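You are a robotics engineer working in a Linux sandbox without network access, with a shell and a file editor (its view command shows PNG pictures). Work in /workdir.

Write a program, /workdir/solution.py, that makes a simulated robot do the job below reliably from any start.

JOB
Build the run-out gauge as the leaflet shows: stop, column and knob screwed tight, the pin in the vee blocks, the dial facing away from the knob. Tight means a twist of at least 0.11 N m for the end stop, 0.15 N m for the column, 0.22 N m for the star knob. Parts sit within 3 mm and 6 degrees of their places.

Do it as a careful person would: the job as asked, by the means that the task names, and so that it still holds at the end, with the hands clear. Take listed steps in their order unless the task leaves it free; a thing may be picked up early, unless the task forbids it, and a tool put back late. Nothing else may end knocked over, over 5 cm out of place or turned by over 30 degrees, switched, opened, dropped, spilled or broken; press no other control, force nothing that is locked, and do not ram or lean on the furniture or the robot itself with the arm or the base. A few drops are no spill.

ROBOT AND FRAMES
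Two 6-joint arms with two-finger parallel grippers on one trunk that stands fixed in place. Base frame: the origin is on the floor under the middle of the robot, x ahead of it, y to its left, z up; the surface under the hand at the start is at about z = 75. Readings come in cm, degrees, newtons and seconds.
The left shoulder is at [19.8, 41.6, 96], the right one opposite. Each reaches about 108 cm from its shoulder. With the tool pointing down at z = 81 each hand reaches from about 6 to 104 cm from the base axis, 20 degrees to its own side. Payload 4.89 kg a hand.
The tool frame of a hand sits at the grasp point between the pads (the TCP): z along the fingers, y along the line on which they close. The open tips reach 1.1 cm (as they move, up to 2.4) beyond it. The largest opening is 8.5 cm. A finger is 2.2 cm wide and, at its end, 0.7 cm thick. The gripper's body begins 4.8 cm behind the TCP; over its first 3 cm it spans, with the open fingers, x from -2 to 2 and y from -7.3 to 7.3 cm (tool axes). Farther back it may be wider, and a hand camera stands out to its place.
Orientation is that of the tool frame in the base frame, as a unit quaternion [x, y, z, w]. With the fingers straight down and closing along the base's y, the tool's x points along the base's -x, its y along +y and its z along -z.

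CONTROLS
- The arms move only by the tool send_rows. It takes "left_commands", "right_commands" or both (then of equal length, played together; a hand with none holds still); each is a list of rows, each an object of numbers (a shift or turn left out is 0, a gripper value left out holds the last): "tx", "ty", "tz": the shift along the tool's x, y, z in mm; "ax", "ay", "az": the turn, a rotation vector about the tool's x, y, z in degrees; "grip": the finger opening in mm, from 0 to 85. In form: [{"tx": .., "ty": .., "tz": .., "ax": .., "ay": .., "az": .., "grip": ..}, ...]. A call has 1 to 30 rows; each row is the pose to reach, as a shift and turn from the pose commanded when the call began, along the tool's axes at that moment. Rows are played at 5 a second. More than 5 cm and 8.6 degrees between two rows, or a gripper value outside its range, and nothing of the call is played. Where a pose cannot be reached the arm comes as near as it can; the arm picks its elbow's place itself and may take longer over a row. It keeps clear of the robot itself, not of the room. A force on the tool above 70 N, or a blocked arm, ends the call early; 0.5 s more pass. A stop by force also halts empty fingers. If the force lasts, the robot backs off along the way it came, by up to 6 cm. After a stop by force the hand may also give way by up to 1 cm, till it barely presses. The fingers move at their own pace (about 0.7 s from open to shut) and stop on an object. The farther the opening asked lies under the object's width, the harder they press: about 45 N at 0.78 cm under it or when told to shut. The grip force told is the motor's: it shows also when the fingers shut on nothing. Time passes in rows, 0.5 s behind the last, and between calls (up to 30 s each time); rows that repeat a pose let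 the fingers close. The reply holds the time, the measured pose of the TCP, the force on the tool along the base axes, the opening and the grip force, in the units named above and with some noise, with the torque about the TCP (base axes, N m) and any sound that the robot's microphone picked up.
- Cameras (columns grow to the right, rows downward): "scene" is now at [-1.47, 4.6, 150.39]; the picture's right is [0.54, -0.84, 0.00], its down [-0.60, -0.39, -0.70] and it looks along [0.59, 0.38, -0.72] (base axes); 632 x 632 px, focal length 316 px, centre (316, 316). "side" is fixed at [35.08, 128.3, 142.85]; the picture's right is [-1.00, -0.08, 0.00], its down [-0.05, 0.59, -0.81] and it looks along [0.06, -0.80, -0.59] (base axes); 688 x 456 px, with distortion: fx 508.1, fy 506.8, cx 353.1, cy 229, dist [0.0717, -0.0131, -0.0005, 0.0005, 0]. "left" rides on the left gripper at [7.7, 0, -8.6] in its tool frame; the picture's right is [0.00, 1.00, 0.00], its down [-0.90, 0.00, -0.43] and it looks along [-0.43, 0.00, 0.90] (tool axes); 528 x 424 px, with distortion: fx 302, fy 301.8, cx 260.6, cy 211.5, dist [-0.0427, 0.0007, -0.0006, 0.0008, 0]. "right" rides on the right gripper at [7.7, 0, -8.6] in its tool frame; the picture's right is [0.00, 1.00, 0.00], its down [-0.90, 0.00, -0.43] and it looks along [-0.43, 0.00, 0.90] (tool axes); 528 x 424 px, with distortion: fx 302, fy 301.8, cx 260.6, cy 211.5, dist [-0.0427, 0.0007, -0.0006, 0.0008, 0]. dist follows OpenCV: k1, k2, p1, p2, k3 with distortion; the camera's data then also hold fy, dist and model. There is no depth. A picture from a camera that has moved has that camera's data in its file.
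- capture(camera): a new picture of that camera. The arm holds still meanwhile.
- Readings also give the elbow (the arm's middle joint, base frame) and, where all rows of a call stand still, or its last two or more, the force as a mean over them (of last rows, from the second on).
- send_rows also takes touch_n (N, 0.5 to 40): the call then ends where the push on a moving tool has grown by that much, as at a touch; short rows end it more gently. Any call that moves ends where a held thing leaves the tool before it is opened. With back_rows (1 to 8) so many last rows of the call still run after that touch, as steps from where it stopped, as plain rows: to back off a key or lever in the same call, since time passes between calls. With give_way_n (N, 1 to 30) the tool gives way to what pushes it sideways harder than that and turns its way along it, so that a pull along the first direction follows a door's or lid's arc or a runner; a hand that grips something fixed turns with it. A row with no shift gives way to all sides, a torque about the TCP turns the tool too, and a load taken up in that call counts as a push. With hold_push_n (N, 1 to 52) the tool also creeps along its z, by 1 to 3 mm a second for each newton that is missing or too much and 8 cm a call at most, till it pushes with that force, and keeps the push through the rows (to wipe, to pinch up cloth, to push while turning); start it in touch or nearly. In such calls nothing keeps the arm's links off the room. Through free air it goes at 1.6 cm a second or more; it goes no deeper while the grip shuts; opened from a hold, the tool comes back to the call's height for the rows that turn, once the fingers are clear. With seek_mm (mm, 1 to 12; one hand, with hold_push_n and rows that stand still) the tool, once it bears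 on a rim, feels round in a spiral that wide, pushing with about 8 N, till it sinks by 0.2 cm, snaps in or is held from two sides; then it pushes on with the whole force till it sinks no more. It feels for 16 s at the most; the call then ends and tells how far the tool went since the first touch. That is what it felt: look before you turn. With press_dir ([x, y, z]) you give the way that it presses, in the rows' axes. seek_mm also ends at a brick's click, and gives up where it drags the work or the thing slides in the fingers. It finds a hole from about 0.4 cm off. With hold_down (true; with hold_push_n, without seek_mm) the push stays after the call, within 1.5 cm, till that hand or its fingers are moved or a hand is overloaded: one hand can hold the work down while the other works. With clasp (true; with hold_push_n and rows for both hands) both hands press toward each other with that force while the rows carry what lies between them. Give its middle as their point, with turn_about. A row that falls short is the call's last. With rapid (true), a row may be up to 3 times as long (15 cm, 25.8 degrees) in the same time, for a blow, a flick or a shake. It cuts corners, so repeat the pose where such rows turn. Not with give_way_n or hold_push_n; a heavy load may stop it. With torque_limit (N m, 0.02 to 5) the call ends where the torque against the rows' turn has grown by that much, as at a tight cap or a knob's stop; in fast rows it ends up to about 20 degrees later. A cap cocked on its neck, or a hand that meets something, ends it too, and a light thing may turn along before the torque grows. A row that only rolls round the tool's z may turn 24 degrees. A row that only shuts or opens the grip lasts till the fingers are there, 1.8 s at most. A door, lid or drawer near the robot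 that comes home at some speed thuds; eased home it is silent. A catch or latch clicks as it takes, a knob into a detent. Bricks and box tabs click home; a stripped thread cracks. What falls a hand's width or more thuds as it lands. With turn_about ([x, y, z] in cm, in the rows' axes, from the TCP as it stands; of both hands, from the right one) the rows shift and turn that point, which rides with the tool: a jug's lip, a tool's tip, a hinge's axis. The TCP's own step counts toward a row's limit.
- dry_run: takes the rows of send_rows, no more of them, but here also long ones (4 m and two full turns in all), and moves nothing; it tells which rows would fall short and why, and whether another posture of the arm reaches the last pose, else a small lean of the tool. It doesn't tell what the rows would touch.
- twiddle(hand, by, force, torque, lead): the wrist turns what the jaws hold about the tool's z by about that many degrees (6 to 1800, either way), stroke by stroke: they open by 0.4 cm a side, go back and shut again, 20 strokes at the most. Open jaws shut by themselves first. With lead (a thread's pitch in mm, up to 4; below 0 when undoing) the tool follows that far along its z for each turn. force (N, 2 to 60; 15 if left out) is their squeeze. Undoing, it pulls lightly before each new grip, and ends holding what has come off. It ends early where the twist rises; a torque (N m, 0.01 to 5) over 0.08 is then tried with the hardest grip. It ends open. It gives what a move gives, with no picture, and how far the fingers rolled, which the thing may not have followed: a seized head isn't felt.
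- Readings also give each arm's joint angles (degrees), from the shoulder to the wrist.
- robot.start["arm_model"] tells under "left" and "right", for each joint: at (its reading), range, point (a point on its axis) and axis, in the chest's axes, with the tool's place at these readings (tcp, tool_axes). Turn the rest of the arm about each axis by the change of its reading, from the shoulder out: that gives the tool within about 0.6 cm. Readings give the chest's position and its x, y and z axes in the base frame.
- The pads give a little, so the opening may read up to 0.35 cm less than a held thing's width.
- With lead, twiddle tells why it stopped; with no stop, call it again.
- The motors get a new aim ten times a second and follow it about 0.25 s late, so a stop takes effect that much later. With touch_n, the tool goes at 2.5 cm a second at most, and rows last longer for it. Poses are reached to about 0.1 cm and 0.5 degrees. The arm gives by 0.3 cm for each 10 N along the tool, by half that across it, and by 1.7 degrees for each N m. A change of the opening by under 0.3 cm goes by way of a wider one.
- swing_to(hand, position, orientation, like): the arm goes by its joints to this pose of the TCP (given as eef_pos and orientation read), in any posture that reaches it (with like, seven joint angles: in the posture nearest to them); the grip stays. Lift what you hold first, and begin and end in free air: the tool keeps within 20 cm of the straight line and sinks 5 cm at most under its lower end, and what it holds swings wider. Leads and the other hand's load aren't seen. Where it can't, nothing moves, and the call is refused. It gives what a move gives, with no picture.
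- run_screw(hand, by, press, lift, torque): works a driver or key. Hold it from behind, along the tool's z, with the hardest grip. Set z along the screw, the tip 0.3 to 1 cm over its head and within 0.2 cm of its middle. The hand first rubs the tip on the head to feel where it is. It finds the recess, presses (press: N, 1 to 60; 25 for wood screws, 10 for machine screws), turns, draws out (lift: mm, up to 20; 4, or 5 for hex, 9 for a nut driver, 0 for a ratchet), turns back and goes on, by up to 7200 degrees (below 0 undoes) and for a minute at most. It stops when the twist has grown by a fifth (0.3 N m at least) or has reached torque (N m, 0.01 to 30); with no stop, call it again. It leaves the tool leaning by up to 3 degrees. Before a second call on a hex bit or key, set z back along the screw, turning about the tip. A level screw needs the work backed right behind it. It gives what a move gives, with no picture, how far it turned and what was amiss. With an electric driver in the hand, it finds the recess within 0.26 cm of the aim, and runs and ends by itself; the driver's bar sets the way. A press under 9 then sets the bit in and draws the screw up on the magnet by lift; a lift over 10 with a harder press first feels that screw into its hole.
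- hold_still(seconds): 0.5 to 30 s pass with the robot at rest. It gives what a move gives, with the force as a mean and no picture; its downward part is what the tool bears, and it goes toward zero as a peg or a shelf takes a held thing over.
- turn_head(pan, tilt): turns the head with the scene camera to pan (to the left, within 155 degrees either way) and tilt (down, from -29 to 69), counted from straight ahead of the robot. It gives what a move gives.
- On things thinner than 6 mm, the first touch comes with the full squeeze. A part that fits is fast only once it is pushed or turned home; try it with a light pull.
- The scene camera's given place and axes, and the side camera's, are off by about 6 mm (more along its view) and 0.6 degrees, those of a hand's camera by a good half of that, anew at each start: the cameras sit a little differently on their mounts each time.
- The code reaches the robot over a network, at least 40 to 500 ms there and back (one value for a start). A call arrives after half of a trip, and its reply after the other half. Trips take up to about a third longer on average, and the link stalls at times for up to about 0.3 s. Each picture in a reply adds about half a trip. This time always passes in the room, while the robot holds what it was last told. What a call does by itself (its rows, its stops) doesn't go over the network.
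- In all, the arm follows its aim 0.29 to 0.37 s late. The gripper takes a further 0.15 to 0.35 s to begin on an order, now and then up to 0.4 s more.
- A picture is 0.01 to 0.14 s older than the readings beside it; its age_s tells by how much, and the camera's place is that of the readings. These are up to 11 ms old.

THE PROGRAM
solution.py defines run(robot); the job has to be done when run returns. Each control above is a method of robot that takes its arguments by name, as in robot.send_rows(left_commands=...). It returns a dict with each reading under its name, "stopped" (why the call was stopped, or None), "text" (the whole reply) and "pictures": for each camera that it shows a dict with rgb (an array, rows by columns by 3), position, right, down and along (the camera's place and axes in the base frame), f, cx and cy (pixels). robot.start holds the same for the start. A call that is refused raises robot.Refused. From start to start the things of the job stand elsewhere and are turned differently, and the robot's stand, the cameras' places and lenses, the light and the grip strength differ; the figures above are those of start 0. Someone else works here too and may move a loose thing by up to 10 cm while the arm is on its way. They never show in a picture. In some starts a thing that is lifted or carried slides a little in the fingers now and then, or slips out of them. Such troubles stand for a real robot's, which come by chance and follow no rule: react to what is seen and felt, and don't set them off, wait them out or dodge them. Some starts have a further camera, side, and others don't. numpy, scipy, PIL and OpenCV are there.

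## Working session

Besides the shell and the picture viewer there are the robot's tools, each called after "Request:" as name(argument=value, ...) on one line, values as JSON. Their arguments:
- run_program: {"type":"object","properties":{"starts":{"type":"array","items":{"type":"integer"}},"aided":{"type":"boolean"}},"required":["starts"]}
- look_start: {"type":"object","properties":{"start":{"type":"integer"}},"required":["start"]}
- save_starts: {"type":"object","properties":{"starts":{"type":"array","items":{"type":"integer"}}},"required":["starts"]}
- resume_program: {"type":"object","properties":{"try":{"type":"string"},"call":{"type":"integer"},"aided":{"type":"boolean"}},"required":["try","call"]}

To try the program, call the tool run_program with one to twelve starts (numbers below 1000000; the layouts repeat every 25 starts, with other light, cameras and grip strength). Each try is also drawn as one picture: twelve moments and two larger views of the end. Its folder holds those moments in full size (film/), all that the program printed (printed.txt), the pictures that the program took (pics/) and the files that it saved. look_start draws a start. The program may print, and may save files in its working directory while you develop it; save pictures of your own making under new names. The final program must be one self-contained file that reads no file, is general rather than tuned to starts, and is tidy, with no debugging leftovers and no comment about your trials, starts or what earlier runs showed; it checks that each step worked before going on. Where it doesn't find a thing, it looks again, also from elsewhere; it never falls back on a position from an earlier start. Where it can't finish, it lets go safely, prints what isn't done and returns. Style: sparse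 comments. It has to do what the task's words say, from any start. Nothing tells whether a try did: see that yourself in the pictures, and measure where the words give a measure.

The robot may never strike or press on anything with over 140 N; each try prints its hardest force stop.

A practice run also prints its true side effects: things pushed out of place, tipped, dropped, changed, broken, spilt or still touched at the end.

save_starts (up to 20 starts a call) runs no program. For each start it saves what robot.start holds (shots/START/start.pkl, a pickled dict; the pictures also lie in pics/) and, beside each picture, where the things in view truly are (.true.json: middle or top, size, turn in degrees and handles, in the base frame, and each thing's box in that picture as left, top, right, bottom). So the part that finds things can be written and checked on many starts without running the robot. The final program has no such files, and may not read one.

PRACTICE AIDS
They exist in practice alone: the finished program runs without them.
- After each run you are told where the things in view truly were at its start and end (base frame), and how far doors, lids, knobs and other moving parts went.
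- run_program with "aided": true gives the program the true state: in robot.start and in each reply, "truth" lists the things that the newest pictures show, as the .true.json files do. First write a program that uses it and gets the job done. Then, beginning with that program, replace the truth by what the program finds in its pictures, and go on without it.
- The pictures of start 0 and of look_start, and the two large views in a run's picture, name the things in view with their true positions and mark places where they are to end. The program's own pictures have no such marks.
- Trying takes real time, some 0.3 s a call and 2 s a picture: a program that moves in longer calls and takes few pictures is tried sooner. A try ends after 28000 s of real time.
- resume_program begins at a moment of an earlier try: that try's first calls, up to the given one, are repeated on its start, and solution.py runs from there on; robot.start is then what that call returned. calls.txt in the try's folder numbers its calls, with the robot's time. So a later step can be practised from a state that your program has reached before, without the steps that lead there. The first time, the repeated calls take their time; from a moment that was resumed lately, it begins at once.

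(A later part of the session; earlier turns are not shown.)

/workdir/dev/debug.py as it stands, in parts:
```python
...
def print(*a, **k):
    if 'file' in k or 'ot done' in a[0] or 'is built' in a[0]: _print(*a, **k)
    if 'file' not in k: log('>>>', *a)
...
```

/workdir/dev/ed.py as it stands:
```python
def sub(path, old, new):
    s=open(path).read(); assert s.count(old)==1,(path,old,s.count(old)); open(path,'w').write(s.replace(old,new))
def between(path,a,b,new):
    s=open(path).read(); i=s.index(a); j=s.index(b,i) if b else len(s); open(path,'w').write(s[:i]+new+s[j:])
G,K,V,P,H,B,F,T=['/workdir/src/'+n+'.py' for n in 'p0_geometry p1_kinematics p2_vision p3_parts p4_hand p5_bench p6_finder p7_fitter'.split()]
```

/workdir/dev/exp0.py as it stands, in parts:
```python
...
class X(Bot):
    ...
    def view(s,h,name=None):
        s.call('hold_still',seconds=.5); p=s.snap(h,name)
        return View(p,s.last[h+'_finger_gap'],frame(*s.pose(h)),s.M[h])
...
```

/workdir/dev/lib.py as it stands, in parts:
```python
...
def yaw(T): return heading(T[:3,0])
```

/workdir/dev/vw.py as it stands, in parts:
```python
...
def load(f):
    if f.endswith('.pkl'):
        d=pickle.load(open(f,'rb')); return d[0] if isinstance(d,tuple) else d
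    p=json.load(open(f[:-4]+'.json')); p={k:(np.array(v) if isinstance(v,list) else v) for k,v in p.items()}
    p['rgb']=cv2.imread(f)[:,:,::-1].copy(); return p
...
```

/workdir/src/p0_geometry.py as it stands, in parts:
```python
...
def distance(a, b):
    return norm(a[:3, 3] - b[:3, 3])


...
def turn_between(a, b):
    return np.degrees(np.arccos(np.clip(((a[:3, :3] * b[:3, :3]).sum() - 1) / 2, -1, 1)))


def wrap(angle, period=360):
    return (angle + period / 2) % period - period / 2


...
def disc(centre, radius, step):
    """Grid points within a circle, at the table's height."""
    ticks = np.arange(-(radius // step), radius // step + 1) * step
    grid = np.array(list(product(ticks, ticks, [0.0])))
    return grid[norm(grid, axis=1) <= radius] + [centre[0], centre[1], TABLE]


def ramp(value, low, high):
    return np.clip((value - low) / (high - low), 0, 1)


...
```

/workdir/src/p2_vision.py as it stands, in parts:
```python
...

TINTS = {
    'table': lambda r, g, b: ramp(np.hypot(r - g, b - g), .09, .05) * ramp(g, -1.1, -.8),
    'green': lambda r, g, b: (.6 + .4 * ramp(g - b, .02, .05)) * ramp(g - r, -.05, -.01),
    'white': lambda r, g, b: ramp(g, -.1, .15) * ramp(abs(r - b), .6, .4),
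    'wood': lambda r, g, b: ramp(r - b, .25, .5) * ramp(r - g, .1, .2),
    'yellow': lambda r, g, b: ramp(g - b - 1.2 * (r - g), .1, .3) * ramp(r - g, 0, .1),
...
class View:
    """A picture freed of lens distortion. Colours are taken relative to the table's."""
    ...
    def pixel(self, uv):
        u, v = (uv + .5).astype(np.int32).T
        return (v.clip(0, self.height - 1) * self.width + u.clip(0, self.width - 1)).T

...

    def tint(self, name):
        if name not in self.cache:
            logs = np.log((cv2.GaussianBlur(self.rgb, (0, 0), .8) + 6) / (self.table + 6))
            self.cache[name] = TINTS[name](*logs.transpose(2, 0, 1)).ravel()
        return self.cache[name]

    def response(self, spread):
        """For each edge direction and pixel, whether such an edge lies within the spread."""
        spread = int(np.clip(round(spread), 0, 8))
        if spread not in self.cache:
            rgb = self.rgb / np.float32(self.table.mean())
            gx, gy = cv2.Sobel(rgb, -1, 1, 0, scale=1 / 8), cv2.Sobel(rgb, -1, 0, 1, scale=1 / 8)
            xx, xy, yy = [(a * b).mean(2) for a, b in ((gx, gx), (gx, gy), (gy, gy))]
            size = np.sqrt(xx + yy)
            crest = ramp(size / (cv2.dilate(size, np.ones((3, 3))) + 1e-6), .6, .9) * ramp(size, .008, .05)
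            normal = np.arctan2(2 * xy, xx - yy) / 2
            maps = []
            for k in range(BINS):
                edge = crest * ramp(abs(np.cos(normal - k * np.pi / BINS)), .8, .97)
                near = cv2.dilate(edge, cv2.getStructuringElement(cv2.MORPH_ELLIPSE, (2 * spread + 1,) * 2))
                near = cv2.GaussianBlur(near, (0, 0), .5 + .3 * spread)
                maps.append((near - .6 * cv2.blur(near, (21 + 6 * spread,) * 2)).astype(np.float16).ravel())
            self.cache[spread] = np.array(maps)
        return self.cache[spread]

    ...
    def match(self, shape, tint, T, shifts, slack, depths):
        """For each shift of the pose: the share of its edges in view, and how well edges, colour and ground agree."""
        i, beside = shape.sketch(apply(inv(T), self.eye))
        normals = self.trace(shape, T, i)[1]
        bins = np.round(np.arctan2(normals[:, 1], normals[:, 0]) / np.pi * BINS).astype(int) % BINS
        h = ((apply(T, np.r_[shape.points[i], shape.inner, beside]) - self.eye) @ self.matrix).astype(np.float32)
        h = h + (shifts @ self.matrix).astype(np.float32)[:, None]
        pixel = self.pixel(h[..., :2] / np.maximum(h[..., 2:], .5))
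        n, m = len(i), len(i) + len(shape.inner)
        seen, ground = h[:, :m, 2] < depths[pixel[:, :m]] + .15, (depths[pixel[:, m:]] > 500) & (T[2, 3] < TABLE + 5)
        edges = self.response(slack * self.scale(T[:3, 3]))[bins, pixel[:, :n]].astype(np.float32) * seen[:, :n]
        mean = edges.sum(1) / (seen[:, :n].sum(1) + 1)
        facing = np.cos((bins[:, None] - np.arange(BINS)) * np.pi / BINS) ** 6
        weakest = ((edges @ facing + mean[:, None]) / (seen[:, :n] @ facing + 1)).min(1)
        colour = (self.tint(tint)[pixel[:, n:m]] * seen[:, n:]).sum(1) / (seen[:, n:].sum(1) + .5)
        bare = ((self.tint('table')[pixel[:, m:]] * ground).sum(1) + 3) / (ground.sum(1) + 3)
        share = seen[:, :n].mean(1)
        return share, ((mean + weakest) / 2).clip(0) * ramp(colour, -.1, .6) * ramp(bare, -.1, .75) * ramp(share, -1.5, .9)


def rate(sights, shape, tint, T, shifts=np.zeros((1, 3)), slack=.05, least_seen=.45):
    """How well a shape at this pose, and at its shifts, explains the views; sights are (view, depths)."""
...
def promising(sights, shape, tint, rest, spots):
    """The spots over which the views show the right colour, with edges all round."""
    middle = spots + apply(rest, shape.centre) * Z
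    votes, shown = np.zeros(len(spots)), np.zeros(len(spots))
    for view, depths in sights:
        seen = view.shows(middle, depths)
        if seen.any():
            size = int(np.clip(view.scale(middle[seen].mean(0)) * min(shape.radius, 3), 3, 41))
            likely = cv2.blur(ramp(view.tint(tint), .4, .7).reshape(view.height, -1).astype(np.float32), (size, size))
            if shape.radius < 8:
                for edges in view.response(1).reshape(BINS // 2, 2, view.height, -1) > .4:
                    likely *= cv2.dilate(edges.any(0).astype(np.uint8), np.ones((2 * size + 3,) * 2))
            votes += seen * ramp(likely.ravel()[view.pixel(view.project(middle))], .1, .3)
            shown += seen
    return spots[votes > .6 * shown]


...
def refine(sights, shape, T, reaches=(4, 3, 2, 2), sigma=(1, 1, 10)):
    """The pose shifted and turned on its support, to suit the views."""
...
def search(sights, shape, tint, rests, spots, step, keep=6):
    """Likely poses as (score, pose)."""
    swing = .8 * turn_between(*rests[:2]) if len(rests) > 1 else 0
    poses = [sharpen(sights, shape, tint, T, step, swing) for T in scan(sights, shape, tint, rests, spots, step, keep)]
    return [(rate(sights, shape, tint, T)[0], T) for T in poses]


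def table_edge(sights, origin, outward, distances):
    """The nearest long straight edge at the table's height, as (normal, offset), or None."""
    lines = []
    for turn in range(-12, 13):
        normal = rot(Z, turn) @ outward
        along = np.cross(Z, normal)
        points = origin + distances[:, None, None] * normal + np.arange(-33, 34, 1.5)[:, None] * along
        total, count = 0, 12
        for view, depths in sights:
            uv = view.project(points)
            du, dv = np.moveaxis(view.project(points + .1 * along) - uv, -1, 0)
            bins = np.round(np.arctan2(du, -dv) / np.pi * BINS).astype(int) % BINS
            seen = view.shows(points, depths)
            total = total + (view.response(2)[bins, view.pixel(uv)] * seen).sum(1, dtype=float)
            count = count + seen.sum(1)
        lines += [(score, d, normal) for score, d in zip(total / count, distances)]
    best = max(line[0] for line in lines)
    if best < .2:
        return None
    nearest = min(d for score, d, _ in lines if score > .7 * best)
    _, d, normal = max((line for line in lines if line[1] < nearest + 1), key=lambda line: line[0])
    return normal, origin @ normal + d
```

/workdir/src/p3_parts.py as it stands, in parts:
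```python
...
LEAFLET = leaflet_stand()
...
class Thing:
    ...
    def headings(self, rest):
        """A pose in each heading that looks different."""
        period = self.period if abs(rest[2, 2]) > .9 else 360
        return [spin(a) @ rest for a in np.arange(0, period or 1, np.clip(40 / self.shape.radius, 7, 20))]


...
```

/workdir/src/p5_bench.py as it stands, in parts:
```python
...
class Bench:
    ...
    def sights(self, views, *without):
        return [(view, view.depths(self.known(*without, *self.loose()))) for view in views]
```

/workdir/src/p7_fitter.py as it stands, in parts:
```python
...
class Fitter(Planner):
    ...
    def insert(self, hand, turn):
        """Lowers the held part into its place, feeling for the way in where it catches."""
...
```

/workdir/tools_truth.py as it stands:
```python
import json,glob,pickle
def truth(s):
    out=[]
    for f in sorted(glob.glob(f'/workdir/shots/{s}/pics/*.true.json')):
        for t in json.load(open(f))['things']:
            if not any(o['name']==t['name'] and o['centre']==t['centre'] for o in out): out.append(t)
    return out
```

View /workdir/pics/a.png

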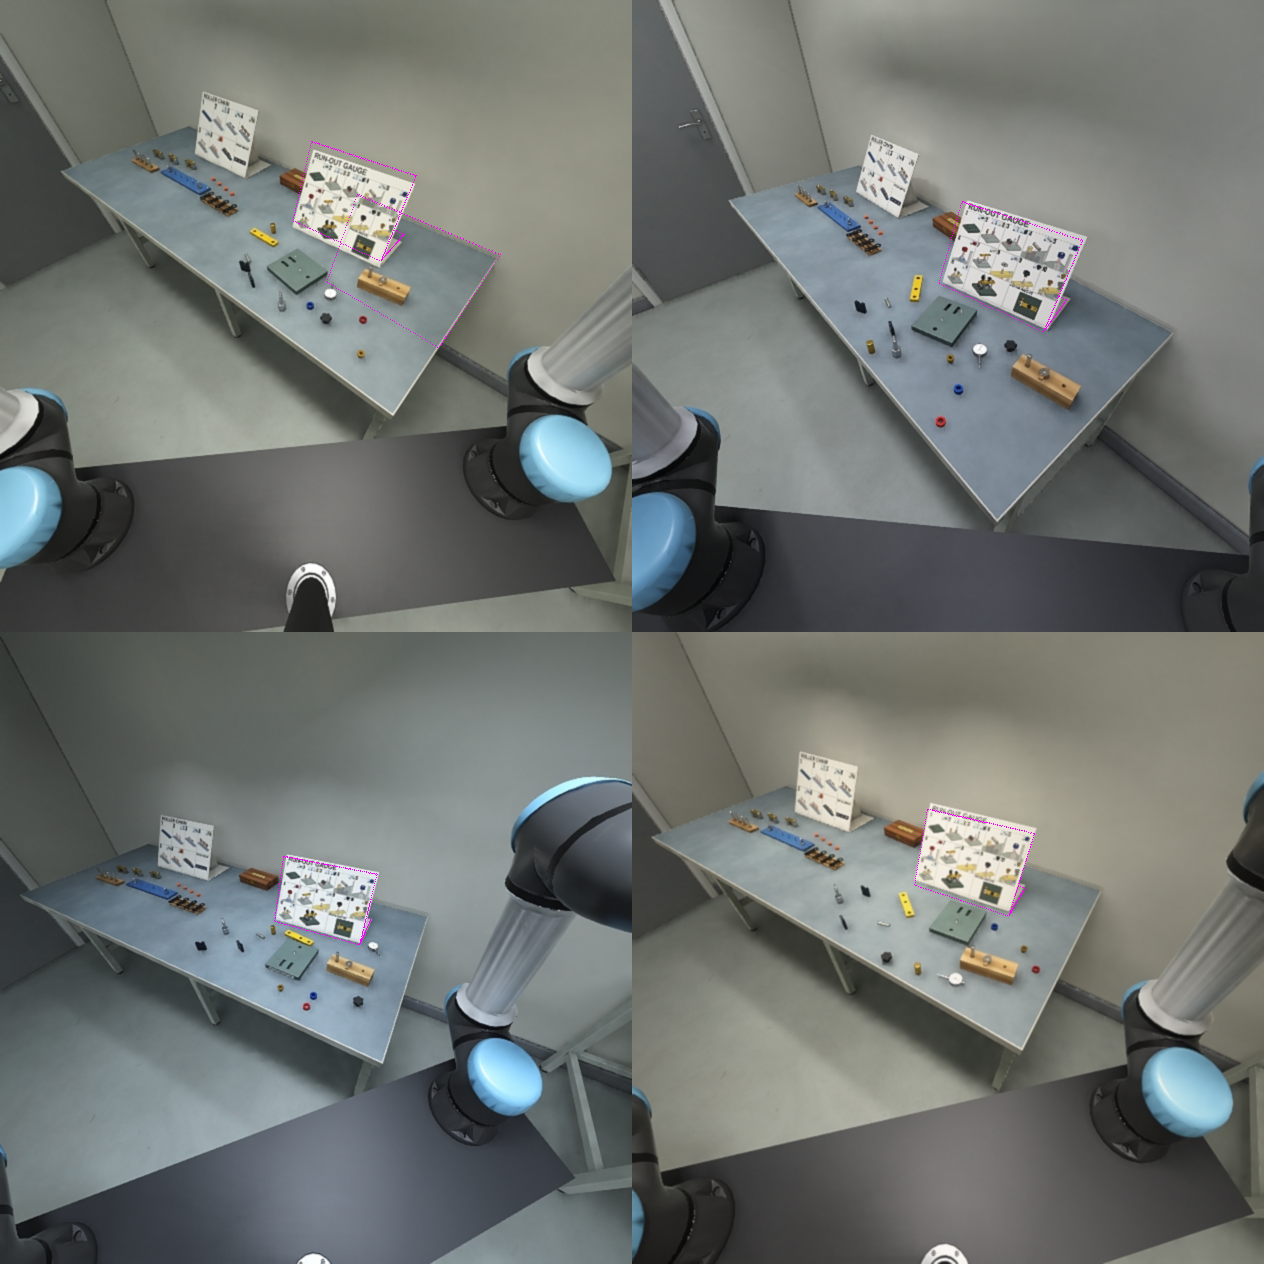

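```bash
cd /workdir && cp -r src /tmp/src_015 && python3 - <<'E'
import sys; sys.path.insert(0,'dev')
from ed import *
sub(V,"""TINTS = {""","""def printed(brightness, window=np.ones((15, 15))):
    paper, ink = cv2.dilate(brightness, window), cv2.erode(brightness, window)
    return ramp(paper, -.1, .15) * ramp(paper - ink, .15, .35)


TINTS = {""")
sub(V,"""    'white': lambda r, g, b: ramp(g, -.1, .15) * ramp(abs(r - b), .6, .4),
""","""    'print': lambda r, g, b: printed(g) * ramp(g, -.4, 0),
""")
sub(B,"'white'","'print'")
sub(V,"""            self.cache[name] = TINTS[name](*logs.transpose(2, 0, 1)).ravel()
""","""            self.cache[name] = (100 * TINTS[name](*cv2.split(logs))).astype(np.int8).ravel()
""")
sub(V,"""    def tint(self, name):
""","""    def tint(self, name):
        \"\"\"For each pixel, how well it suits a colour, in percent.\"\"\"
""")
sub(V,"""whether such an edge lies within the spread.""","""how surely such an edge lies within the spread, in percent.""")
sub(V,"""        spread = int(np.clip(round(spread), 0, 8))
""","""        spread = min((0, 1, 2, 3, 5, 8), key=lambda s: abs(s - spread))
""")
sub(V,"""maps.append((near - .6 * cv2.blur(near, (21 + 6 * spread,) * 2)).astype(np.float16).ravel())""","""maps.append((100 * near - 60 * cv2.blur(near, (21 + 6 * spread,) * 2)).round().astype(np.int8).ravel())""")
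sub(V,"""[bins, pixel[:, :n]].astype(np.float32) * seen[:, :n]""","""[bins, pixel[:, :n]] * seen[:, :n] * np.float32(.01)""")
sub(V,"""        colour = (self.tint(tint)[pixel[:, n:m]] * seen[:, n:]).sum(1) / (seen[:, n:].sum(1) + .5)
        bare = ((self.tint('table')[pixel[:, m:]] * ground).sum(1) + 3) / (ground.sum(1) + 3)
""","""        colour = (self.tint(tint)[pixel[:, n:m]] * seen[:, n:]).sum(1) / 100 / (seen[:, n:].sum(1) + .5)
        bare = ((self.tint('table')[pixel[:, m:]] * ground).sum(1) / 100 + 3) / (ground.sum(1) + 3)
""")
sub(V,"ramp(view.tint(tint), .4, .7)","ramp(view.tint(tint), 40, 70)")
sub(V,"view.height, -1) > .4:","view.height, -1) > 40:")
sub(V,"""view.pixel(uv)] * seen).sum(1, dtype=float)""","""view.pixel(uv)] * seen).sum(1) / 100""")
E
cat > dev/t_leaf3.py <<'E'
exec(open('/workdir/dev/lib.py').read())
from vw import load
import os,re
items=[]
for f in sorted(glob.glob('runs/01[2-5]*/pics/00[1-9]_scene.png'))+sorted(glob.glob('shots/*/pics/000_scene.png')):
    s=int(re.search(r'(?:start|shots/)(\d+)',f)[1]); items.append((f,s))
class R: start={}
for f,s in items[int(sys.argv[1])::2]:
    v=View(load(f)); F_=Fitter(R); sights=F_.sights([v]); th=F_.leaflet
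    t=time.process_time()
    near=promising(sights,LEAFLET,th.tint,th.rests[0],disc((62,15),70,1.2))
    found=sorted(search(sights,LEAFLET,th.tint,th.headings(th.rests[0]),near,1.2,keep=6),key=lambda f:-f[0])
    tr=[t for t in truth(s%25) if t['name']=='leaflet']
    b=found[0][1] if found else None
    other=[sc for sc,T in found if distance(T,b)>10 or turn_between(T,b)>15]
    print(f[:22],'%.0fs'%(time.process_time()-t),'%.2f'%found[0][0] if found else None,'next %.2f'%max(other,default=0),'err',(b[:2,3]-tr[0]['centre'][:2],round(wrap(yaw(b)-tr[0]['yaw']))) if tr and found else b is not None and (b[:2,3],round(yaw(b))),flush=True)
E
export OMP_NUM_THREADS=1; python3 dev/t_leaf3.py 0 > /tmp/a.txt & python3 dev/t_leaf3.py 1 > /tmp/b.txt; wait; sort /tmp/a.txt /tmp/b.txt | sed 's/array//'
```

```text
runs/012_start0/pics/0 5s 0.38 next 0.16 err (([70.81, 42.27]), -92)
runs/012_start1/pics/0 4s 0.50 next 0.17 err (([-0.82, -1.29]), 0)
runs/012_start2/pics/0 8s 0.31 next 0.13 err (([ 1.37, -1.55]), 0)
runs/012_start4/pics/0 5s 0.44 next 0.24 err (([77.07, 45.62]), -89)
runs/012_start5/pics/0 7s 0.50 next 0.20 err (([89.66,  7.  ]), -107)
runs/012_start7/pics/0 7s 0.42 next 0.15 err (([3.43, 1.14]), -1)
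runs/013_start0/pics/0 7s 0.40 next 0.18 err (([70.81, 42.27]), -92)
runs/013_start1/pics/0 6s 0.50 next 0.17 err (([-0.82, -1.29]), 0)
runs/013_start2/pics/0 9s 0.32 next 0.13 err (([ 1.44, -1.56]), 0)
runs/013_start4/pics/0 6s 0.44 next 0.24 err (([77.07, 45.62]), -89)
runs/013_start5/pics/0 8s 0.50 next 0.20 err (([89.66,  7.  ]), -107)
runs/013_start7/pics/0 7s 0.42 next 0.18 err (([3.43, 1.14]), -1)
runs/014_start0/pics/0 6s 0.38 next 0.17 err (([70.81, 42.27]), -92)
runs/014_start1/pics/0 6s 0.50 next 0.17 err (([-0.82, -1.29]), 0)
runs/014_start2/pics/0 8s 0.31 next 0.17 err (([ 1.53, -1.58]), 0)
runs/014_start3/pics/0 7s 0.31 next 0.12 err (([ 93.94, -21.56]), -132)
runs/014_start4/pics/0 5s 0.44 next 0.28 err (([77.07, 45.62]), -89)
runs/014_start5/pics/0 7s 0.50 next 0.20 err (([89.66,  7.  ]), -107)
runs/014_start6/pics/0 8s 0.49 next 0.13 err (([-0.1 , -1.29]), 0)
runs/014_start7/pics/0 6s 0.43 next 0.17 err (([3.43, 1.14]), -1)
runs/015_start0/pics/0 6s 0.41 next 0.18 err (([70.82, 42.27]), -92)
runs/015_start11/pics/ 6s 0.50 next 0.25 err (([1.15, 0.89]), 0)
runs/015_start13/pics/ 7s 0.50 next 0.23 err (([ 0.58, -0.64]), 0)
runs/015_start17/pics/ 7s 0.51 next 0.17 err (([ 1.69, -1.37]), 0)
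runs/015_start18/pics/ 6s 0.40 next 0.26 err (([ 1.06, -1.35]), 0)
runs/015_start2/pics/0 6s 0.30 next 0.15 err (([ 1.34, -1.54]), 0)
runs/015_start21/pics/ 6s 0.48 next 0.18 err (([100.5 , -20.03]), -138)
runs/015_start24/pics/ 5s 0.44 next 0.26 err (([102.49, -35.04]), -132)
runs/015_start3/pics/0 7s 0.30 next 0.14 err (([ 93.94, -21.56]), -132)
runs/015_start5/pics/0 7s 0.50 next 0.20 err (([89.66,  7.  ]), -107)
runs/015_start8/pics/0 6s 0.56 next 0.18 err (([77.34, 37.69]), -89)
runs/015_start9/pics/0 7s 0.39 next 0.18 err (([-1.06, -0.19]), 0)
shots/0/pics/000_scene 8s 0.40 next 0.12 err (([70.83, 42.27]), -92)
shots/1/pics/000_scene 7s 0.30 next 0.15 err (([-0.78,  4.09]), 1)
shots/10/pics/000_scen 8s 0.57 next 0.15 err (([82.26, 44.82]), -87)
shots/11/pics/000_scen 8s 0.50 next 0.17 err (([1.15, 0.89]), 0)
shots/12/pics/000_scen 7s 0.44 next 0.24 err (([75.04, 33.09]), -92)
shots/13/pics/000_scen 8s 0.38 next 0.21 err (([ 0.43, -0.52]), -1)
shots/14/pics/000_scen 10s 0.35 next 0.14 err (([ 98.58, -12.3 ]), -132)
shots/15/pics/000_scen 8s 0.25 next 0.22 err (([1.31, 0.35]), 0)
shots/16/pics/000_scen 9s 0.29 next 0.22 err (([81.54, 38.26]), -86)
shots/17/pics/000_scen 10s 0.40 next 0.14 err (([ 1.7 , -1.36]), 0)
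shots/18/pics/000_scen 8s 0.36 next 0.24 err (([ 0.68, -1.06]), -1)
shots/19/pics/000_scen 9s 0.27 next 0.14 err (([0.38, 0.58]), -1)
shots/2/pics/000_scene 9s 0.20 next 0.12 err (([ 0.97, -1.46]), 0)
shots/20/pics/000_scen 9s 0.41 next 0.18 err (([ 0.66, -1.92]), 0)
shots/21/pics/000_scen 9s 0.25 next 0.18 err (([100.56, -19.95]), -139)
shots/22/pics/000_scen 10s 0.34 next 0.21 err (([91.97, 39.7 ]), -88)
shots/23/pics/000_scen 9s 0.21 next 0.14 err (([ 0.13, -9.35]), -1)
shots/24/pics/000_scen 8s 0.42 next 0.27 err (([102.49, -35.05]), -132)
shots/3/pics/000_scene 9s 0.20 next 0.11 err (([ 94.9, -22.2]), -132)
shots/4/pics/000_scene 9s 0.45 next 0.22 err (([77.1, 45.6]), -89)
shots/5/pics/000_scene 10s 0.43 next 0.20 err (([89.59,  6.96]), -107)
shots/6/pics/000_scene 10s 0.45 next 0.20 err (([-0.13, -1.3 ]), 0)
shots/7/pics/000_scene 8s 0.35 next 0.16 err (([1.77, 0.84]), 0)
shots/8/pics/000_scene 8s 0.56 next 0.17 err (([77.34, 37.69]), -89)
shots/9/pics/000_scene 8s 0.38 next 0.12 err (([-1.16, -0.12]), 0)
```

```bash
cd /workdir && python3 - <<'E'
s=open('dev/t_leaf3.py').read()
s=s.replace("""    tr=[t for""","""    found=[refine(sights,LEAFLET,T,(6,4,3,2),(3,3,10,1.5)) for _,T in found]
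    found=sorted([(rate(sights,LEAFLET,th.tint,T)[0],T) for T in found],key=lambda f:-f[0])
    tr=[t for""").replace("runs/01[2-5]*","runs/01[45]*")
open('dev/t_leaf3.py','w').write(s)
E
export OMP_NUM_THREADS=1; python3 dev/t_leaf3.py 0 > /tmp/a.txt & python3 dev/t_leaf3.py 1 > /tmp/b.txt; wait; sort /tmp/a.txt /tmp/b.txt | sed 's/array//'
```

```text
runs/014_start0/pics/0 8s 0.30 next 0.17 err (([69.44, 41.99]), -92)
runs/014_start1/pics/0 8s 0.50 next 0.20 err (([-0.83, -1.29]), 0)
runs/014_start2/pics/0 9s 0.34 next 0.17 err (([ 0.49, -1.3 ]), 0)
runs/014_start3/pics/0 9s 0.46 next 0.17 err (([ 96.83, -23.12]), -133)
runs/014_start4/pics/0 7s 0.52 next 0.24 err (([74.75, 45.11]), -89)
runs/014_start5/pics/0 10s 0.56 next 0.17 err (([89.37,  7.04]), -107)
runs/014_start6/pics/0 9s 0.48 next 0.13 err (([-0.5 , -1.14]), 0)
runs/014_start7/pics/0 7s 0.56 next 0.16 err (([0.32, 0.12]), 0)
runs/015_start0/pics/0 7s 0.30 next 0.16 err (([69.47, 41.99]), -92)
runs/015_start11/pics/ 8s 0.49 next 0.26 err (([0.94, 1.  ]), 0)
runs/015_start13/pics/ 9s 0.57 next 0.22 err (([-0.21, -0.15]), 0)
runs/015_start17/pics/ 9s 0.36 next 0.15 err (([-0.87,  0.1 ]), 0)
runs/015_start18/pics/ 9s 0.56 next 0.24 err (([-0.07, -0.68]), -1)
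runs/015_start2/pics/0 9s 0.32 next 0.13 err (([ 0.48, -1.3 ]), 0)
runs/015_start21/pics/ 9s 0.51 next 0.18 err (([100.69, -20.1 ]), -138)
runs/015_start24/pics/ 8s 0.63 next 0.29 err (([ 98.87, -32.85]), -132)
runs/015_start3/pics/0 9s 0.45 next 0.11 err (([ 96.83, -23.12]), -133)
runs/015_start5/pics/0 9s 0.56 next 0.18 err (([89.35,  7.04]), -107)
runs/015_start8/pics/0 6s 0.59 next 0.19 err (([77.03, 37.64]), -89)
runs/015_start9/pics/0 8s 0.40 next 0.18 err (([-1.57,  0.08]), 0)
shots/0/pics/000_scene 6s 0.31 next 0.13 err (([69.45, 41.98]), -92)
shots/1/pics/000_scene 8s 0.27 next 0.16 err (([-1.08,  4.06]), 0)
shots/10/pics/000_scen 7s 0.55 next 0.17 err (([82.53, 44.9 ]), -87)
shots/11/pics/000_scen 8s 0.49 next 0.16 err (([0.95, 1.01]), 0)
shots/12/pics/000_scen 7s 0.47 next 0.26 err (([75.23, 33.1 ]), -93)
shots/13/pics/000_scen 8s 0.46 next 0.21 err (([-0.14, -0.19]), 0)
shots/14/pics/000_scen 8s 0.52 next 0.15 err (([ 96.45, -11.52]), -133)
shots/15/pics/000_scen 7s 0.40 next 0.18 err (([-0.13,  0.26]), 0)
shots/16/pics/000_scen 8s 0.29 next 0.19 err (([81.28, 38.2 ]), -86)
shots/17/pics/000_scen 8s 0.30 next 0.16 err (([-0.81,  0.08]), 0)
shots/18/pics/000_scen 6s 0.40 next 0.23 err (([ 0.07, -0.76]), -1)
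shots/19/pics/000_scen 8s 0.47 next 0.15 err (([-0.98,  1.48]), -1)
shots/2/pics/000_scene 6s 0.21 next 0.20 err (([ 1.33, -1.49]), 0)
shots/20/pics/000_scen 6s 0.46 next 0.19 err (([-0.08, -1.55]), 0)
shots/21/pics/000_scen 7s 0.25 next 0.19 err (([100.78, -20.03]), -139)
shots/22/pics/000_scen 6s 0.58 next 0.22 err (([88.84, 39.22]), -88)
shots/23/pics/000_scen 5s 0.21 next 0.15 err (([-0. , -9.4]), -1)
shots/24/pics/000_scen 5s 0.57 next 0.30 err (([ 98.78, -32.84]), -132)
shots/3/pics/000_scene 6s 0.35 next 0.11 err (([ 96.91, -23.15]), -133)
shots/4/pics/000_scene 5s 0.54 next 0.19 err (([74.75, 45.1 ]), -89)
shots/5/pics/000_scene 6s 0.43 next 0.23 err (([89.41,  6.95]), -107)
shots/6/pics/000_scene 7s 0.45 next 0.18 err (([-0.56, -1.14]), 0)
shots/7/pics/000_scene 6s 0.52 next 0.15 err (([-0.01,  0.04]), 0)
shots/8/pics/000_scene 7s 0.58 next 0.18 err (([77.  , 37.63]), -89)
shots/9/pics/000_scene 7s 0.37 next 0.17 err (([-1.46,  0.03]), 0)
```

```bash
cd /workdir && grep -n "PART gauge arm" runs/015_start9/log.txt; sed -n '/PART gauge arm/,/PART washer/p' runs/015_start9/log.txt | cut -c1-260
```

```text
247: 308   1052 ==== PART gauge arm (98.88 14.18 75.00 y22.2 t0.0) seat (70.94 1.03 82.97 y45.7 t0.0) cpu 223
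 308   1052 ==== PART gauge arm (98.88 14.18 75.00 y22.2 t0.0) seat (70.94 1.03 82.97 y45.7 t0.0) cpu 223
 308   1052   plan left grip 0 tilt 30 (98.76 14.49 77.76 y112.2 t150.0) seat (70.94 1.03 82.97 y45.7 t0.0)
 311   1065   view 59 left (97.36 17.86 83.68 y112.6 t149.8)
 311   1065   nearby gauge arm r 1.2 score 0.70 0.70 (98.88 14.18 75.00 y22.2 t0.0) -> (98.88 14.17 75.00 y22.2 t0.0) TRUE c[98.8, 14.2, 75.6] z[75.0, 76.2] y22 t0 d[ 0.08 -0.03  0.  ]
 311   1065   plan left grip 0 tilt 30 (98.76 14.48 77.76 y112.2 t150.0) seat (70.94 1.03 82.97 y45.7 t0.0)
 313   1073     send_rows {'touch_n': 8} |  | pos [98.59, 14.76, 78.33] F [-0.1, -0.2, -0.3] M [-0.03, 0.02, 0.02] gap 4.44
 317   1083 >>> With the gauge arm: the grasp failed.
 317   1083   plan left grip 0 tilt 30 (98.76 14.48 77.76 y112.2 t150.0) seat (70.94 1.03 82.97 y45.7 t0.0)
 320   1087   view 60 left (97.43 17.77 83.87 y112.3 t149.9)
 320   1087   nearby gauge arm r 1.2 score 0.00 0.00 (98.88 14.17 75.00 y22.2 t0.0) -> None 
 320   1087 >>> With the gauge arm: it is no longer where it was.
 323   1095   view 61 left (95.72 12.82 87.27 y-156.8 t167.5)
 326   1102   view 62 left (97.16 16.72 87.30 y123.2 t167.3)
 326   1102   sweep gauge arm [61, 62] 0.30 (94.66 17.25 75.00 y-157.8 t0.0)
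 326   1102   inspect gauge arm [98.88 14.17 75.  ] True (94.66 17.25 75.00 y-157.8 t0.0)
 326   1102   plan left grip 0 tilt 15 (94.74 17.06 77.73 y-67.8 t165.0) seat (70.94 1.03 82.97 y45.7 t0.0)
 330   1117   view 63 left (93.90 18.69 84.44 y-67.9 t165.1)
 330   1117   nearby gauge arm r 1.2 score 0.33 0.33 (94.66 17.25 75.00 y-157.8 t0.0) -> (94.72 17.07 75.00 y-157.9 t0.0) TRUE c[93.0, 21.2, 75.6] z[75.0, 76.2] y22 t0 d[ 1.72 -4.13  0.  ]
 330   1117   plan left grip 0 tilt 15 (94.80 16.87 77.73 y-67.9 t165.0) seat (70.94 1.03 82.97 y45.7 t0.0)
 332   1125     send_rows {'touch_n': 8} |  | pos [94.83, 16.98, 78.18] F [0.0, 0.0, -0.2] M [0.0, 0.02, -0.03] gap 4.37
 336   1134   took gauge arm gap 2.98 F [ 0.4 -0.4  2.8] grip 43.7
 340   1146   view 64 left (70.74 1.03 90.92 y135.9 t164.7)
 340   1146   load [-0.11  0.    0.27] turn 0.8 gap 2.98 score 0.23 TRUE c[74.2, -2.2, 88.6] z[88.0, 89.2] y-134 t0 d[-3.28  3.04 -0.26]
 340   1146   base score 0.42 exposure 0.30 True
 344   1159     send_rows {'touch_n': 3.5} | row 24 (left): TOUCH | pos [70.78, 1.27, 86.74] F [-0.1, 0.1, -1.4] M [0.08, 0.07, 0.02] gap 2.98
 344   1159   lowered (70.92 1.09 83.56 y45.8 t0.4) over goal 0.94
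 345   1168     send_rows {'hold_push_n': 8, 'seek_mm': 4, 'press_dir': [-0.28, 0.01, 0.96]} | row 3 (left): it sank and bears again, or is held from two sides | pos [70.37, 1.31, 85.85] F [0.7, 1.0, 0.4] M [0.04, 0.03, -0.01] gap 2.98
 345   1168       TEXT the left tool went since the first touch: [-0.34, -0.02, 0.0]
 345   1168   inserted (70.57 1.15 82.67 y45.7 t0.8) seat (70.94 1.03 82.97 y45.7 t0.0)
 349   1175   view 65 left (71.61 0.04 92.57 y135.8 t164.6)
 349   1175   nearby gauge arm r 0.5 score 0.30 0.30 (70.57 1.15 82.97 y45.7 t0.0) -> (70.99 0.93 82.97 y44.7 t0.0) TRUE c[73.9, -1.9, 82.2] z[79.4, 85.0] y-134 t19 d[-2.91  2.83  1.37]
 349   1175 >>> The gauge arm is in place.
 349   1175 ==== PART washer (60.86 -16.64 80.20 y-168.0 t0.0) seat (70.15 1.80 84.17 y45.7 t0.0) cpu 230
```

```bash
cd /workdir && sed -n '/PART gauge arm/,$p' runs/015_start17/log.txt | grep -v "  view \|send_rows\|TEXT\|base score" | cut -c1-230 | sed 's/ z\[[^]]*\]//' | head -110
```

```text
 285    976 ==== PART gauge arm (96.71 12.28 75.00 y82.3 t0.0) seat (75.85 0.62 83.02 y-147.4 t0.0) cpu 192
 285    976   plan left grip 4 tilt 0 (91.26 13.01 77.52 y172.3 t180.0) seat (75.85 0.62 83.02 y-147.4 t0.0)
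 288    991   nearby gauge arm r 1.2 score 0.78 0.78 (96.71 12.28 75.00 y82.3 t0.0) -> (96.72 12.25 75.00 y82.4 t0.0) TRUE c[96.7, 12.4, 75.6] y82 t0 d[ 0.02 -0.15  0.  ]
 288    991   plan left grip 4 tilt 0 (91.27 12.98 77.52 y172.4 t180.0) seat (75.85 0.62 83.02 y-147.4 t0.0)
 296   1012   took gauge arm gap 2.98 F [-0.6  1.  -0.4] grip 33.6
 300   1022   load [-0.01  0.    0.24] turn 0.4 gap 2.98 score 0.61 TRUE c[75.9, 0.5, 88.6] y-147 t0 d[-0.02  0.13 -0.25]
 306   1038   lowered (75.88 0.58 84.55 y-147.3 t0.1) over goal 1.88
 311   1052   load [0. 0. 0.] turn 0.0 gap 2.98 score 0.60 TRUE c[75.9, 0.6, 89.0] y-148 t1 d[-0.06  0.04 -0.27]
 316   1068   lowered (75.78 0.68 83.65 y-147.4 t0.2) over goal 0.96
 317   1072   inserted (75.71 0.80 82.73 y-147.3 t1.2) seat (75.85 0.62 83.02 y-147.4 t0.0)
 321   1080   confirm gauge arm [62] score 0.67 (75.71 0.80 83.02 y-147.4 t0.0) -> (75.83 0.67 83.02 y-147.6 t0.0) TRUE c[75.8, 0.7, 83.5] y-148 t0 d[ 0.03 -0.03  0.12]
 321   1080 >>> The gauge arm is in place.
 321   1080 ==== PART washer (51.63 -27.18 80.20 y-125.0 t0.0) seat (76.44 -0.31 84.22 y-147.4 t0.0) cpu 195
 321   1080   plan left grip 0 tilt 0 (51.63 -27.18 82.58 y145.0 t180.0) seat (76.44 -0.31 84.22 y-102.4 t0.0)
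 324   1092   nearby washer r 1.2 score 0.59 0.59 (51.63 -27.18 80.20 y-125.0 t0.0) -> (51.73 -27.24 80.20 y-124.5 t0.0) TRUE c[51.6, -27.1, 80.4] y-125 t0 d[ 0.13 -0.14  0.  ]
 324   1092   plan left grip 0 tilt 0 (51.73 -27.24 82.58 y145.5 t180.0) seat (76.44 -0.31 84.22 y-102.4 t0.0)
 329   1106   took washer gap 2.63 F [-0.2 -0.5 -0.2] grip 33.7
 333   1115   load [0. 0. 0.] turn 0.0 gap 2.63 score 0.40 TRUE c[76.3, -0.2, 88.4] y-103 t1 d[ 0.07  0.01 -0.06]
 338   1130   lowered (76.44 -0.27 84.20 y-102.4 t0.0) over goal 0.33
 338   1130   inserted (76.44 -0.27 84.20 y-102.4 t0.0) seat (76.44 -0.31 84.22 y-147.4 t0.0)
 342   1137   confirm washer [65] score 0.68 (76.44 -0.27 84.22 y-102.4 t0.0) -> (76.40 -0.32 84.22 y-102.6 t0.0) TRUE c[76.3, -0.2, 84.3] y-103 t0 d[ 0.1  -0.12  0.12]
 342   1137 >>> The washer is in place.
 342   1137 ==== PART star knob (49.12 0.75 75.00 y56.4 t0.0) seat (76.44 -0.31 84.62 y-147.4 t0.0) cpu 200
 342   1137   plan left grip 0 tilt 0 (49.12 0.75 78.48 y161.4 t180.0) seat (76.44 -0.31 84.62 y62.6 t0.0)
 345   1144   nearby star knob r 1.2 score 0.65 0.65 (49.12 0.75 75.00 y56.4 t0.0) -> (49.20 0.76 75.00 y55.7 t0.0) TRUE c[49.1, 0.8, 76.3] y-124 t0 d[ 0.1  -0.04  0.05]
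 345   1144   plan left grip 0 tilt 0 (49.20 0.76 78.48 y160.7 t180.0) seat (76.44 -0.31 84.62 y62.6 t0.0)
 350   1159   took star knob gap 3.48 F [-0.7 -0.8  0.1] grip 33.6
 354   1168   load [0. 0. 0.] turn 0.0 gap 3.48 score 0.31 TRUE c[76.4, -0.3, 89.5] y-118 t0 d[ 0.09 -0.01 -0.02]
 360   1183   lowered (76.47 -0.20 85.30 y62.7 t0.2) over goal 0.28
 360   1183   inserted (76.47 -0.20 85.30 y62.7 t0.2) seat (76.44 -0.31 84.62 y-147.4 t0.0)
 361   1254     twiddle {'hand': 'left', 'by': 1800, 'lead': 1.25, 'torque': 0.35200000000000004} |  | pos [76.39, -0.2, 88.45] F [0.1, 0.3, 0.1] M [-0.06, 0.01, -0.01] gap 5.17
 362   1323     twiddle {'hand': 'left', 'by': 1800, 'lead': 1.25, 'torque': 0.35200000000000004} |  | pos [76.38, -0.2, 88.28] F [0.2, -0.8, 0.5] M [0.02, -0.03, -0.03] gap 5.17
 363   1362     twiddle {'hand': 'left', 'by': 1800, 'lead': 1.25, 'torque': 0.35200000000000004} | the twist at the wrist rose to the torque asked for | pos [76.38, -0.2, 88.26] F [-0.8, -0.2, 0.1] M [-0.01, 0.03, 0.02] gap 5.17
 367   1370   confirm star knob [68] score 0.59 (76.44 -0.31 84.62 y-147.4 t0.0) -> (76.39 -0.27 84.62 y-165.7 t0.0) TRUE c[76.4, -0.2, 85.9] y-166 t0 d[-0.01 -0.07  0.07]
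 367   1370 >>> The star knob is in place.
 367   1370 ==== PART stem bush (64.35 -18.72 75.00 y-0.1 t0.0) seat (72.80 5.35 83.02 y-147.4 t0.0) cpu 203
 367   1370   plan left grip 0 tilt 0 (64.35 -18.72 78.67 y149.9 t180.0) seat (72.80 5.35 83.02 y17.6 t0.0)
 370   1378   nearby stem bush r 1.2 score 0.71 0.71 (64.35 -18.72 75.00 y-0.1 t0.0) -> (64.47 -18.71 75.00 y1.8 t0.0) TRUE c[64.4, -18.6, 76.0] y-39 t0 d[ 0.07 -0.11  0.  ]
 370   1378   plan left grip 0 tilt 0 (64.47 -18.71 78.67 y151.8 t180.0) seat (72.80 5.35 83.02 y17.6 t0.0)
 374   1390   took stem bush gap 2.11 F [-0.4 -0.4  0.5] grip 34.0
 378   1399   load [0. 0. 0.] turn 0.0 gap 2.11 score 0.39 TRUE c[72.7, 5.3, 87.5] y-26 t0 d[ 0.06 -0.    0.04]
 383   1411   lowered (73.02 5.39 84.06 y17.5 t0.3) over goal 1.39
 384   1416   inserted (73.10 5.31 82.94 y17.6 t0.4) seat (72.93 5.46 83.02 y-147.4 t0.0)
 388   1423   confirm stem bush [71] score 0.69 (73.10 5.31 83.02 y17.6 t0.0) -> (73.03 5.25 83.02 y18.6 t0.0) TRUE c[73.0, 5.4, 84.0] y-26 t0 d[ 0.03 -0.15  0.02]
 388   1423 >>> The stem bush is in place.
 388   1423 ==== PART dial indicator (54.26 -5.13 75.00 y136.3 t0.0) seat (73.53 4.63 87.42 y-147.4 t90.0) cpu 206
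 388   1423   plan left grip 0 tilt 45 (53.73 -5.69 77.47 y46.3 t135.0) seat (73.53 4.63 87.42 y-147.4 t90.0)
 391   1432   nearby dial indicator r 1.2 score 0.49 0.49 (54.26 -5.13 75.00 y136.3 t0.0) -> (54.28 -5.15 75.00 y138.9 t0.0) TRUE c[55.4, -3.8, 75.8] y138 t90 d[-1.12 -1.35  0.  ]
 391   1432   plan left grip 0 tilt 45 (53.77 -5.73 77.47 y48.9 t135.0) seat (73.53 4.63 87.42 y-147.4 t90.0)
 395   1446   took dial indicator gap 4.36 F [-0.2 -0.5 -0.2] grip 33.3
 399   1456   load [0. 0. 0.] turn 0.0 gap 4.36 score 0.41 TRUE c[73.2, 5.3, 91.8] y-147 t1 d[-0.02 -0.    1.77]
 405   1472   lowered (73.50 4.56 89.70 y-147.5 t89.6) over goal 2.65
 406   1492   inserted (72.78 4.21 87.38 y-147.5 t90.4) seat (73.51 4.57 87.42 y-147.4 t90.0)
 410   1501   nearby dial indicator r 0.5 score 0.49 0.49 (72.78 4.21 87.42 y-147.4 t90.0) -> (73.00 4.08 87.42 y-147.0 t90.0) TRUE c[72.4, 4.9, 85.7] y-147 t0 d[ 0.17 -0.15  1.72]
 410   1501   plan left grip 0 tilt 0 (72.57 4.75 88.95 y123.0 t180.0) seat (73.51 4.57 87.42 y-147.4 t90.0)
 413   1508   nearby dial indicator r 1.2 score 0.55 0.55 (73.00 4.08 87.42 y-147.0 t90.0) -> (72.94 4.12 87.42 y-147.1 t90.0) TRUE c[72.4, 4.9, 85.7] y-147 t0 d[ 0.11 -0.1   1.72]
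 413   1508   plan left grip 0 tilt 0 (72.51 4.80 88.95 y122.9 t180.0) seat (73.51 4.57 87.42 y-147.4 t90.0)
 419   1525   took dial indicator gap 4.42 F [-0.3  0.1  0.8] grip 33.8
 423   1533   load [0. 0. 0.] turn 0.0 gap 4.42 score 0.51 TRUE c[72.9, 5.4, 91.9] y-147 t0 d[ 0.1  -0.15  1.66]
 425   1540   lowered (73.46 4.51 91.20 y-147.6 t90.0) over goal 4.13
 426   1550   inserted (73.05 4.24 87.39 y-147.4 t89.3) seat (73.47 4.52 87.42 y-147.4 t90.0)
 430   1558   nearby dial indicator r 0.5 score 0.55 0.55 (73.05 4.24 87.42 y-147.4 t90.0) -> (73.01 4.25 87.42 y-147.5 t90.0) TRUE c[72.5, 5.0, 85.7] y-148 t0 d[ 0.09 -0.07  1.72]
 430   1558   plan left grip 0 tilt 0 (72.59 4.93 88.95 y122.5 t180.0) seat (73.47 4.52 87.42 y-147.4 t90.0)
 433   1564   nearby dial indicator r 1.2 score 0.55 0.55 (73.01 4.25 87.42 y-147.5 t90.0) -> (73.04 4.24 87.42 y-147.5 t90.0) TRUE c[72.5, 5.0, 85.7] y-148 t0 d[ 0.11 -0.09  1.72]
 433   1564   plan left grip 0 tilt 0 (72.61 4.91 88.95 y122.5 t180.0) seat (73.47 4.52 87.42 y-147.4 t90.0)
 440   1584   took dial indicator gap 4.38 F [-0.8  0.1  0.7] grip 33.3
 444   1591   load [0. 0. 0.] turn 0.0 gap 4.38 score 0.57 TRUE c[73.0, 5.3, 91.7] y-148 t0 d[ 0.05 -0.12  1.75]
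 447   1600   lowered (73.49 4.45 91.22 y-147.5 t90.0) over goal 4.15
 448   1609   inserted (73.08 4.22 87.44 y-147.1 t89.4) seat (73.49 4.50 87.42 y-147.4 t90.0)
 452   1617   nearby dial indicator r 0.5 score 0.56 0.56 (73.08 4.22 87.42 y-147.4 t90.0) -> (73.03 4.26 87.42 y-147.1 t90.0) TRUE c[72.5, 5.0, 85.7] y-147 t0 d[ 0.09 -0.07  1.72]
 452   1617   plan left grip 0 tilt 0 (72.59 4.93 88.95 y122.9 t180.0) seat (73.49 4.50 87.42 y-147.4 t90.0)
 455   1623   nearby dial indicator r 1.2 score 0.59 0.59 (73.03 4.26 87.42 y-147.1 t90.0) -> (73.01 4.24 87.42 y-147.2 t90.0) TRUE c[72.5, 5.0, 85.7] y-147 t0 d[ 0.07 -0.09  1.72]
 455   1623   plan left grip 0 tilt 0 (72.57 4.91 88.95 y122.8 t180.0) seat (73.49 4.50 87.42 y-147.4 t90.0)
 461   1640   took dial indicator gap 4.34 F [ 0.2 -1.1  0.9] grip 34.2
 465   1647   load [0. 0. 0.] turn 0.0 gap 4.34 score 0.52 TRUE c[73.0, 5.3, 91.8] y-148 t0 d[ 0.09 -0.12  1.72]
 467   1654   lowered (73.50 4.51 91.18 y-147.2 t90.1) over goal 4.11
 468   1664   inserted (73.04 4.23 87.40 y-147.2 t89.5) seat (73.50 4.51 87.42 y-147.4 t90.0)
 472   1671   nearby dial indicator r 0.5 score 0.57 0.57 (73.04 4.23 87.42 y-147.4 t90.0) -> (72.99 4.25 87.42 y-147.1 t90.0) TRUE c[72.5, 5.0, 85.7] y-147 t0 d[ 0.06 -0.08  1.72]
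 472   1671   plan left grip 0 tilt 0 (72.56 4.92 88.95 y122.9 t180.0) seat (73.50 4.51 87.42 y-147.4 t90.0)
 475   1677   nearby dial indicator r 1.2 score 0.55 0.55 (72.99 4.25 87.42 y-147.1 t90.0) -> (73.02 4.22 87.42 y-147.2 t90.0) TRUE c[72.5, 5.0, 85.7] y-147 t0 d[ 0.09 -0.11  1.72]
 475   1677   plan left grip 0 tilt 0 (72.59 4.89 88.95 y122.8 t180.0) seat (73.50 4.51 87.42 y-147.4 t90.0)
 480   1692   took dial indicator gap 4.37 F [-0.3  0.5  0.3] grip 33.4
 484   1700   load [0. 0. 0.] turn 0.0 gap 4.37 score 0.50 TRUE c[73.0, 5.3, 91.8] y-147 t0 d[ 0.06 -0.11  1.71]
 488   1711   lowered (73.43 4.51 91.17 y-147.6 t90.1) over goal 4.10
 489   1720   inserted (73.05 4.23 87.41 y-147.6 t89.5) seat (73.47 4.50 87.42 y-147.4 t90.0)
 493   1728   nearby dial indicator r 0.5 score 0.55 0.55 (73.05 4.23 87.42 y-147.4 t90.0) -> (73.03 4.23 87.42 y-147.7 t90.0) TRUE c[72.5, 5.0, 85.7] y-148 t0 d[ 0.1  -0.09  1.72]
 493   1728   plan left grip 0 tilt 0 (72.60 4.91 88.95 y122.3 t180.0) seat (73.47 4.50 87.42 y-147.4 t90.0)
 496   1734   nearby dial indicator r 1.2 score 0.56 0.56 (73.03 4.23 87.42 y-147.7 t90.0) -> (73.01 4.26 87.42 y-147.6 t90.0) TRUE c[72.5, 5.0, 85.7] y-148 t0 d[ 0.08 -0.07  1.72]
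 496   1734   plan left grip 0 tilt 0 (72.58 4.93 88.95 y122.4 t180.0) seat (73.47 4.50 87.42 y-147.4 t90.0)
 501   1749   took dial indicator gap 4.37 F [ 0.  -0.3 -0.6] grip 33.4
 505   1756   load [0. 0. 0.] turn 0.0 gap 4.37 score 0.55 TRUE c[72.9, 5.3, 91.8] y-148 t0 d[ 0.09 -0.06  1.73]
 511   1771   base (75.52 1.13 75.02 y-147.4 t0.0) -> (75.53 1.12 75.00 y-147.6 t0.0)
 514   1783   load [0. 0. 0.] turn 0.0 gap 4.37 score 0.53 TRUE c[73.0, 5.3, 91.8] y-148 t0 d[ 0.12 -0.13  1.67]
 516   1790   lowered (73.50 4.51 91.20 y-147.7 t90.0) over goal 4.15
 517   1800   inserted (73.10 4.18 87.38 y-147.2 t89.4) seat (73.48 4.51 87.40 y-147.6 t90.0)
 521   1807   nearby dial indicator r 0.5 score 0.55 0.55 (73.10 4.18 87.40 y-147.6 t90.0) -> (73.07 4.17 87.40 y-147.3 t90.0) TRUE c[72.5, 5.0, 85.7] y-147 t0 d[ 0.14 -0.16  1.7 ]
 521   1807   plan left grip 0 tilt 0 (72.64 4.84 88.93 y122.7 t180.0) seat (73.48 4.51 87.40 y-147.6 t90.0)
 524   1813   nearby dial indicator r 1.2 score 0.55 0.55 (73.07 4.17 87.40 y-147.3 t90.0) -> (73.08 4.17 87.40 y-147.2 t90.0) TRUE c[72.5, 5.0, 85.7] y-147 t0 d[ 0.14 -0.16  1.7 ]
 524   1813   plan left grip 0 tilt 0 (72.64 4.84 88.93 y122.8 t180.0) seat (73.48 4.51 87.40 y-147.6 t90.0)
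 529   1828   took dial indicator gap 4.36 F [ 0.3  0.3 -0.1] grip 33.6
 533   1836   load [0. 0. 0.] turn 0.0 gap 4.36 score 0.54 TRUE c[73.0, 5.3, 91.8] y-147 t0 d[ 0.11 -0.1   1.71]
 533   1836   base (75.53 1.12 75.00 y-147.6 t0.0) -> (75.43 1.05 75.00 y-148.2 t0.0)
 535   1843   lowered (73.45 4.42 91.15 y-148.3 t90.0) over goal 4.10
 536   1850   inserted (73.06 4.22 87.43 y-148.4 t90.2) seat (73.44 4.44 87.40 y-148.2 t90.0)
 540   1858   nearby dial indicator r 0.5 score 0.56 0.56 (73.06 4.22 87.40 y-148.2 t90.0) -> (73.02 4.18 87.40 y-148.2 t90.0) TRUE c[72.5, 5.0, 85.7] y-148 t0 d[ 0.1  -0.14  1.7 ]
 540   1858   plan left grip 0 tilt 0 (72.60 4.86 88.93 y121.8 t180.0) seat (73.44 4.44 87.40 y-148.2 t90.0)
 543   1864   nearby dial indicator r 1.2 score 0.55 0.55 (73.02 4.18 87.40 y-148.2 t90.0) -> (73.05 4.19 87.40 y-148.2 t90.0) TRUE c[72.5, 5.0, 85.7] y-148 t0 d[ 0.13 -0.13  1.7 ]
 543   1864   plan left grip 0 tilt 0 (72.63 4.87 88.93 y121.8 t180.0) seat (73.44 4.44 87.40 y-148.2 t90.0)
 547   1877   took dial indicator gap 4.39 F [ 0.1 -0.4  1.7] grip 33.6
 551   1884   load [0. 0. 0.] turn 0.0 gap 4.39 score 0.56 TRUE c[72.9, 5.3, 91.8] y-148 t0 d[ 0.08 -0.13  1.69]
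```

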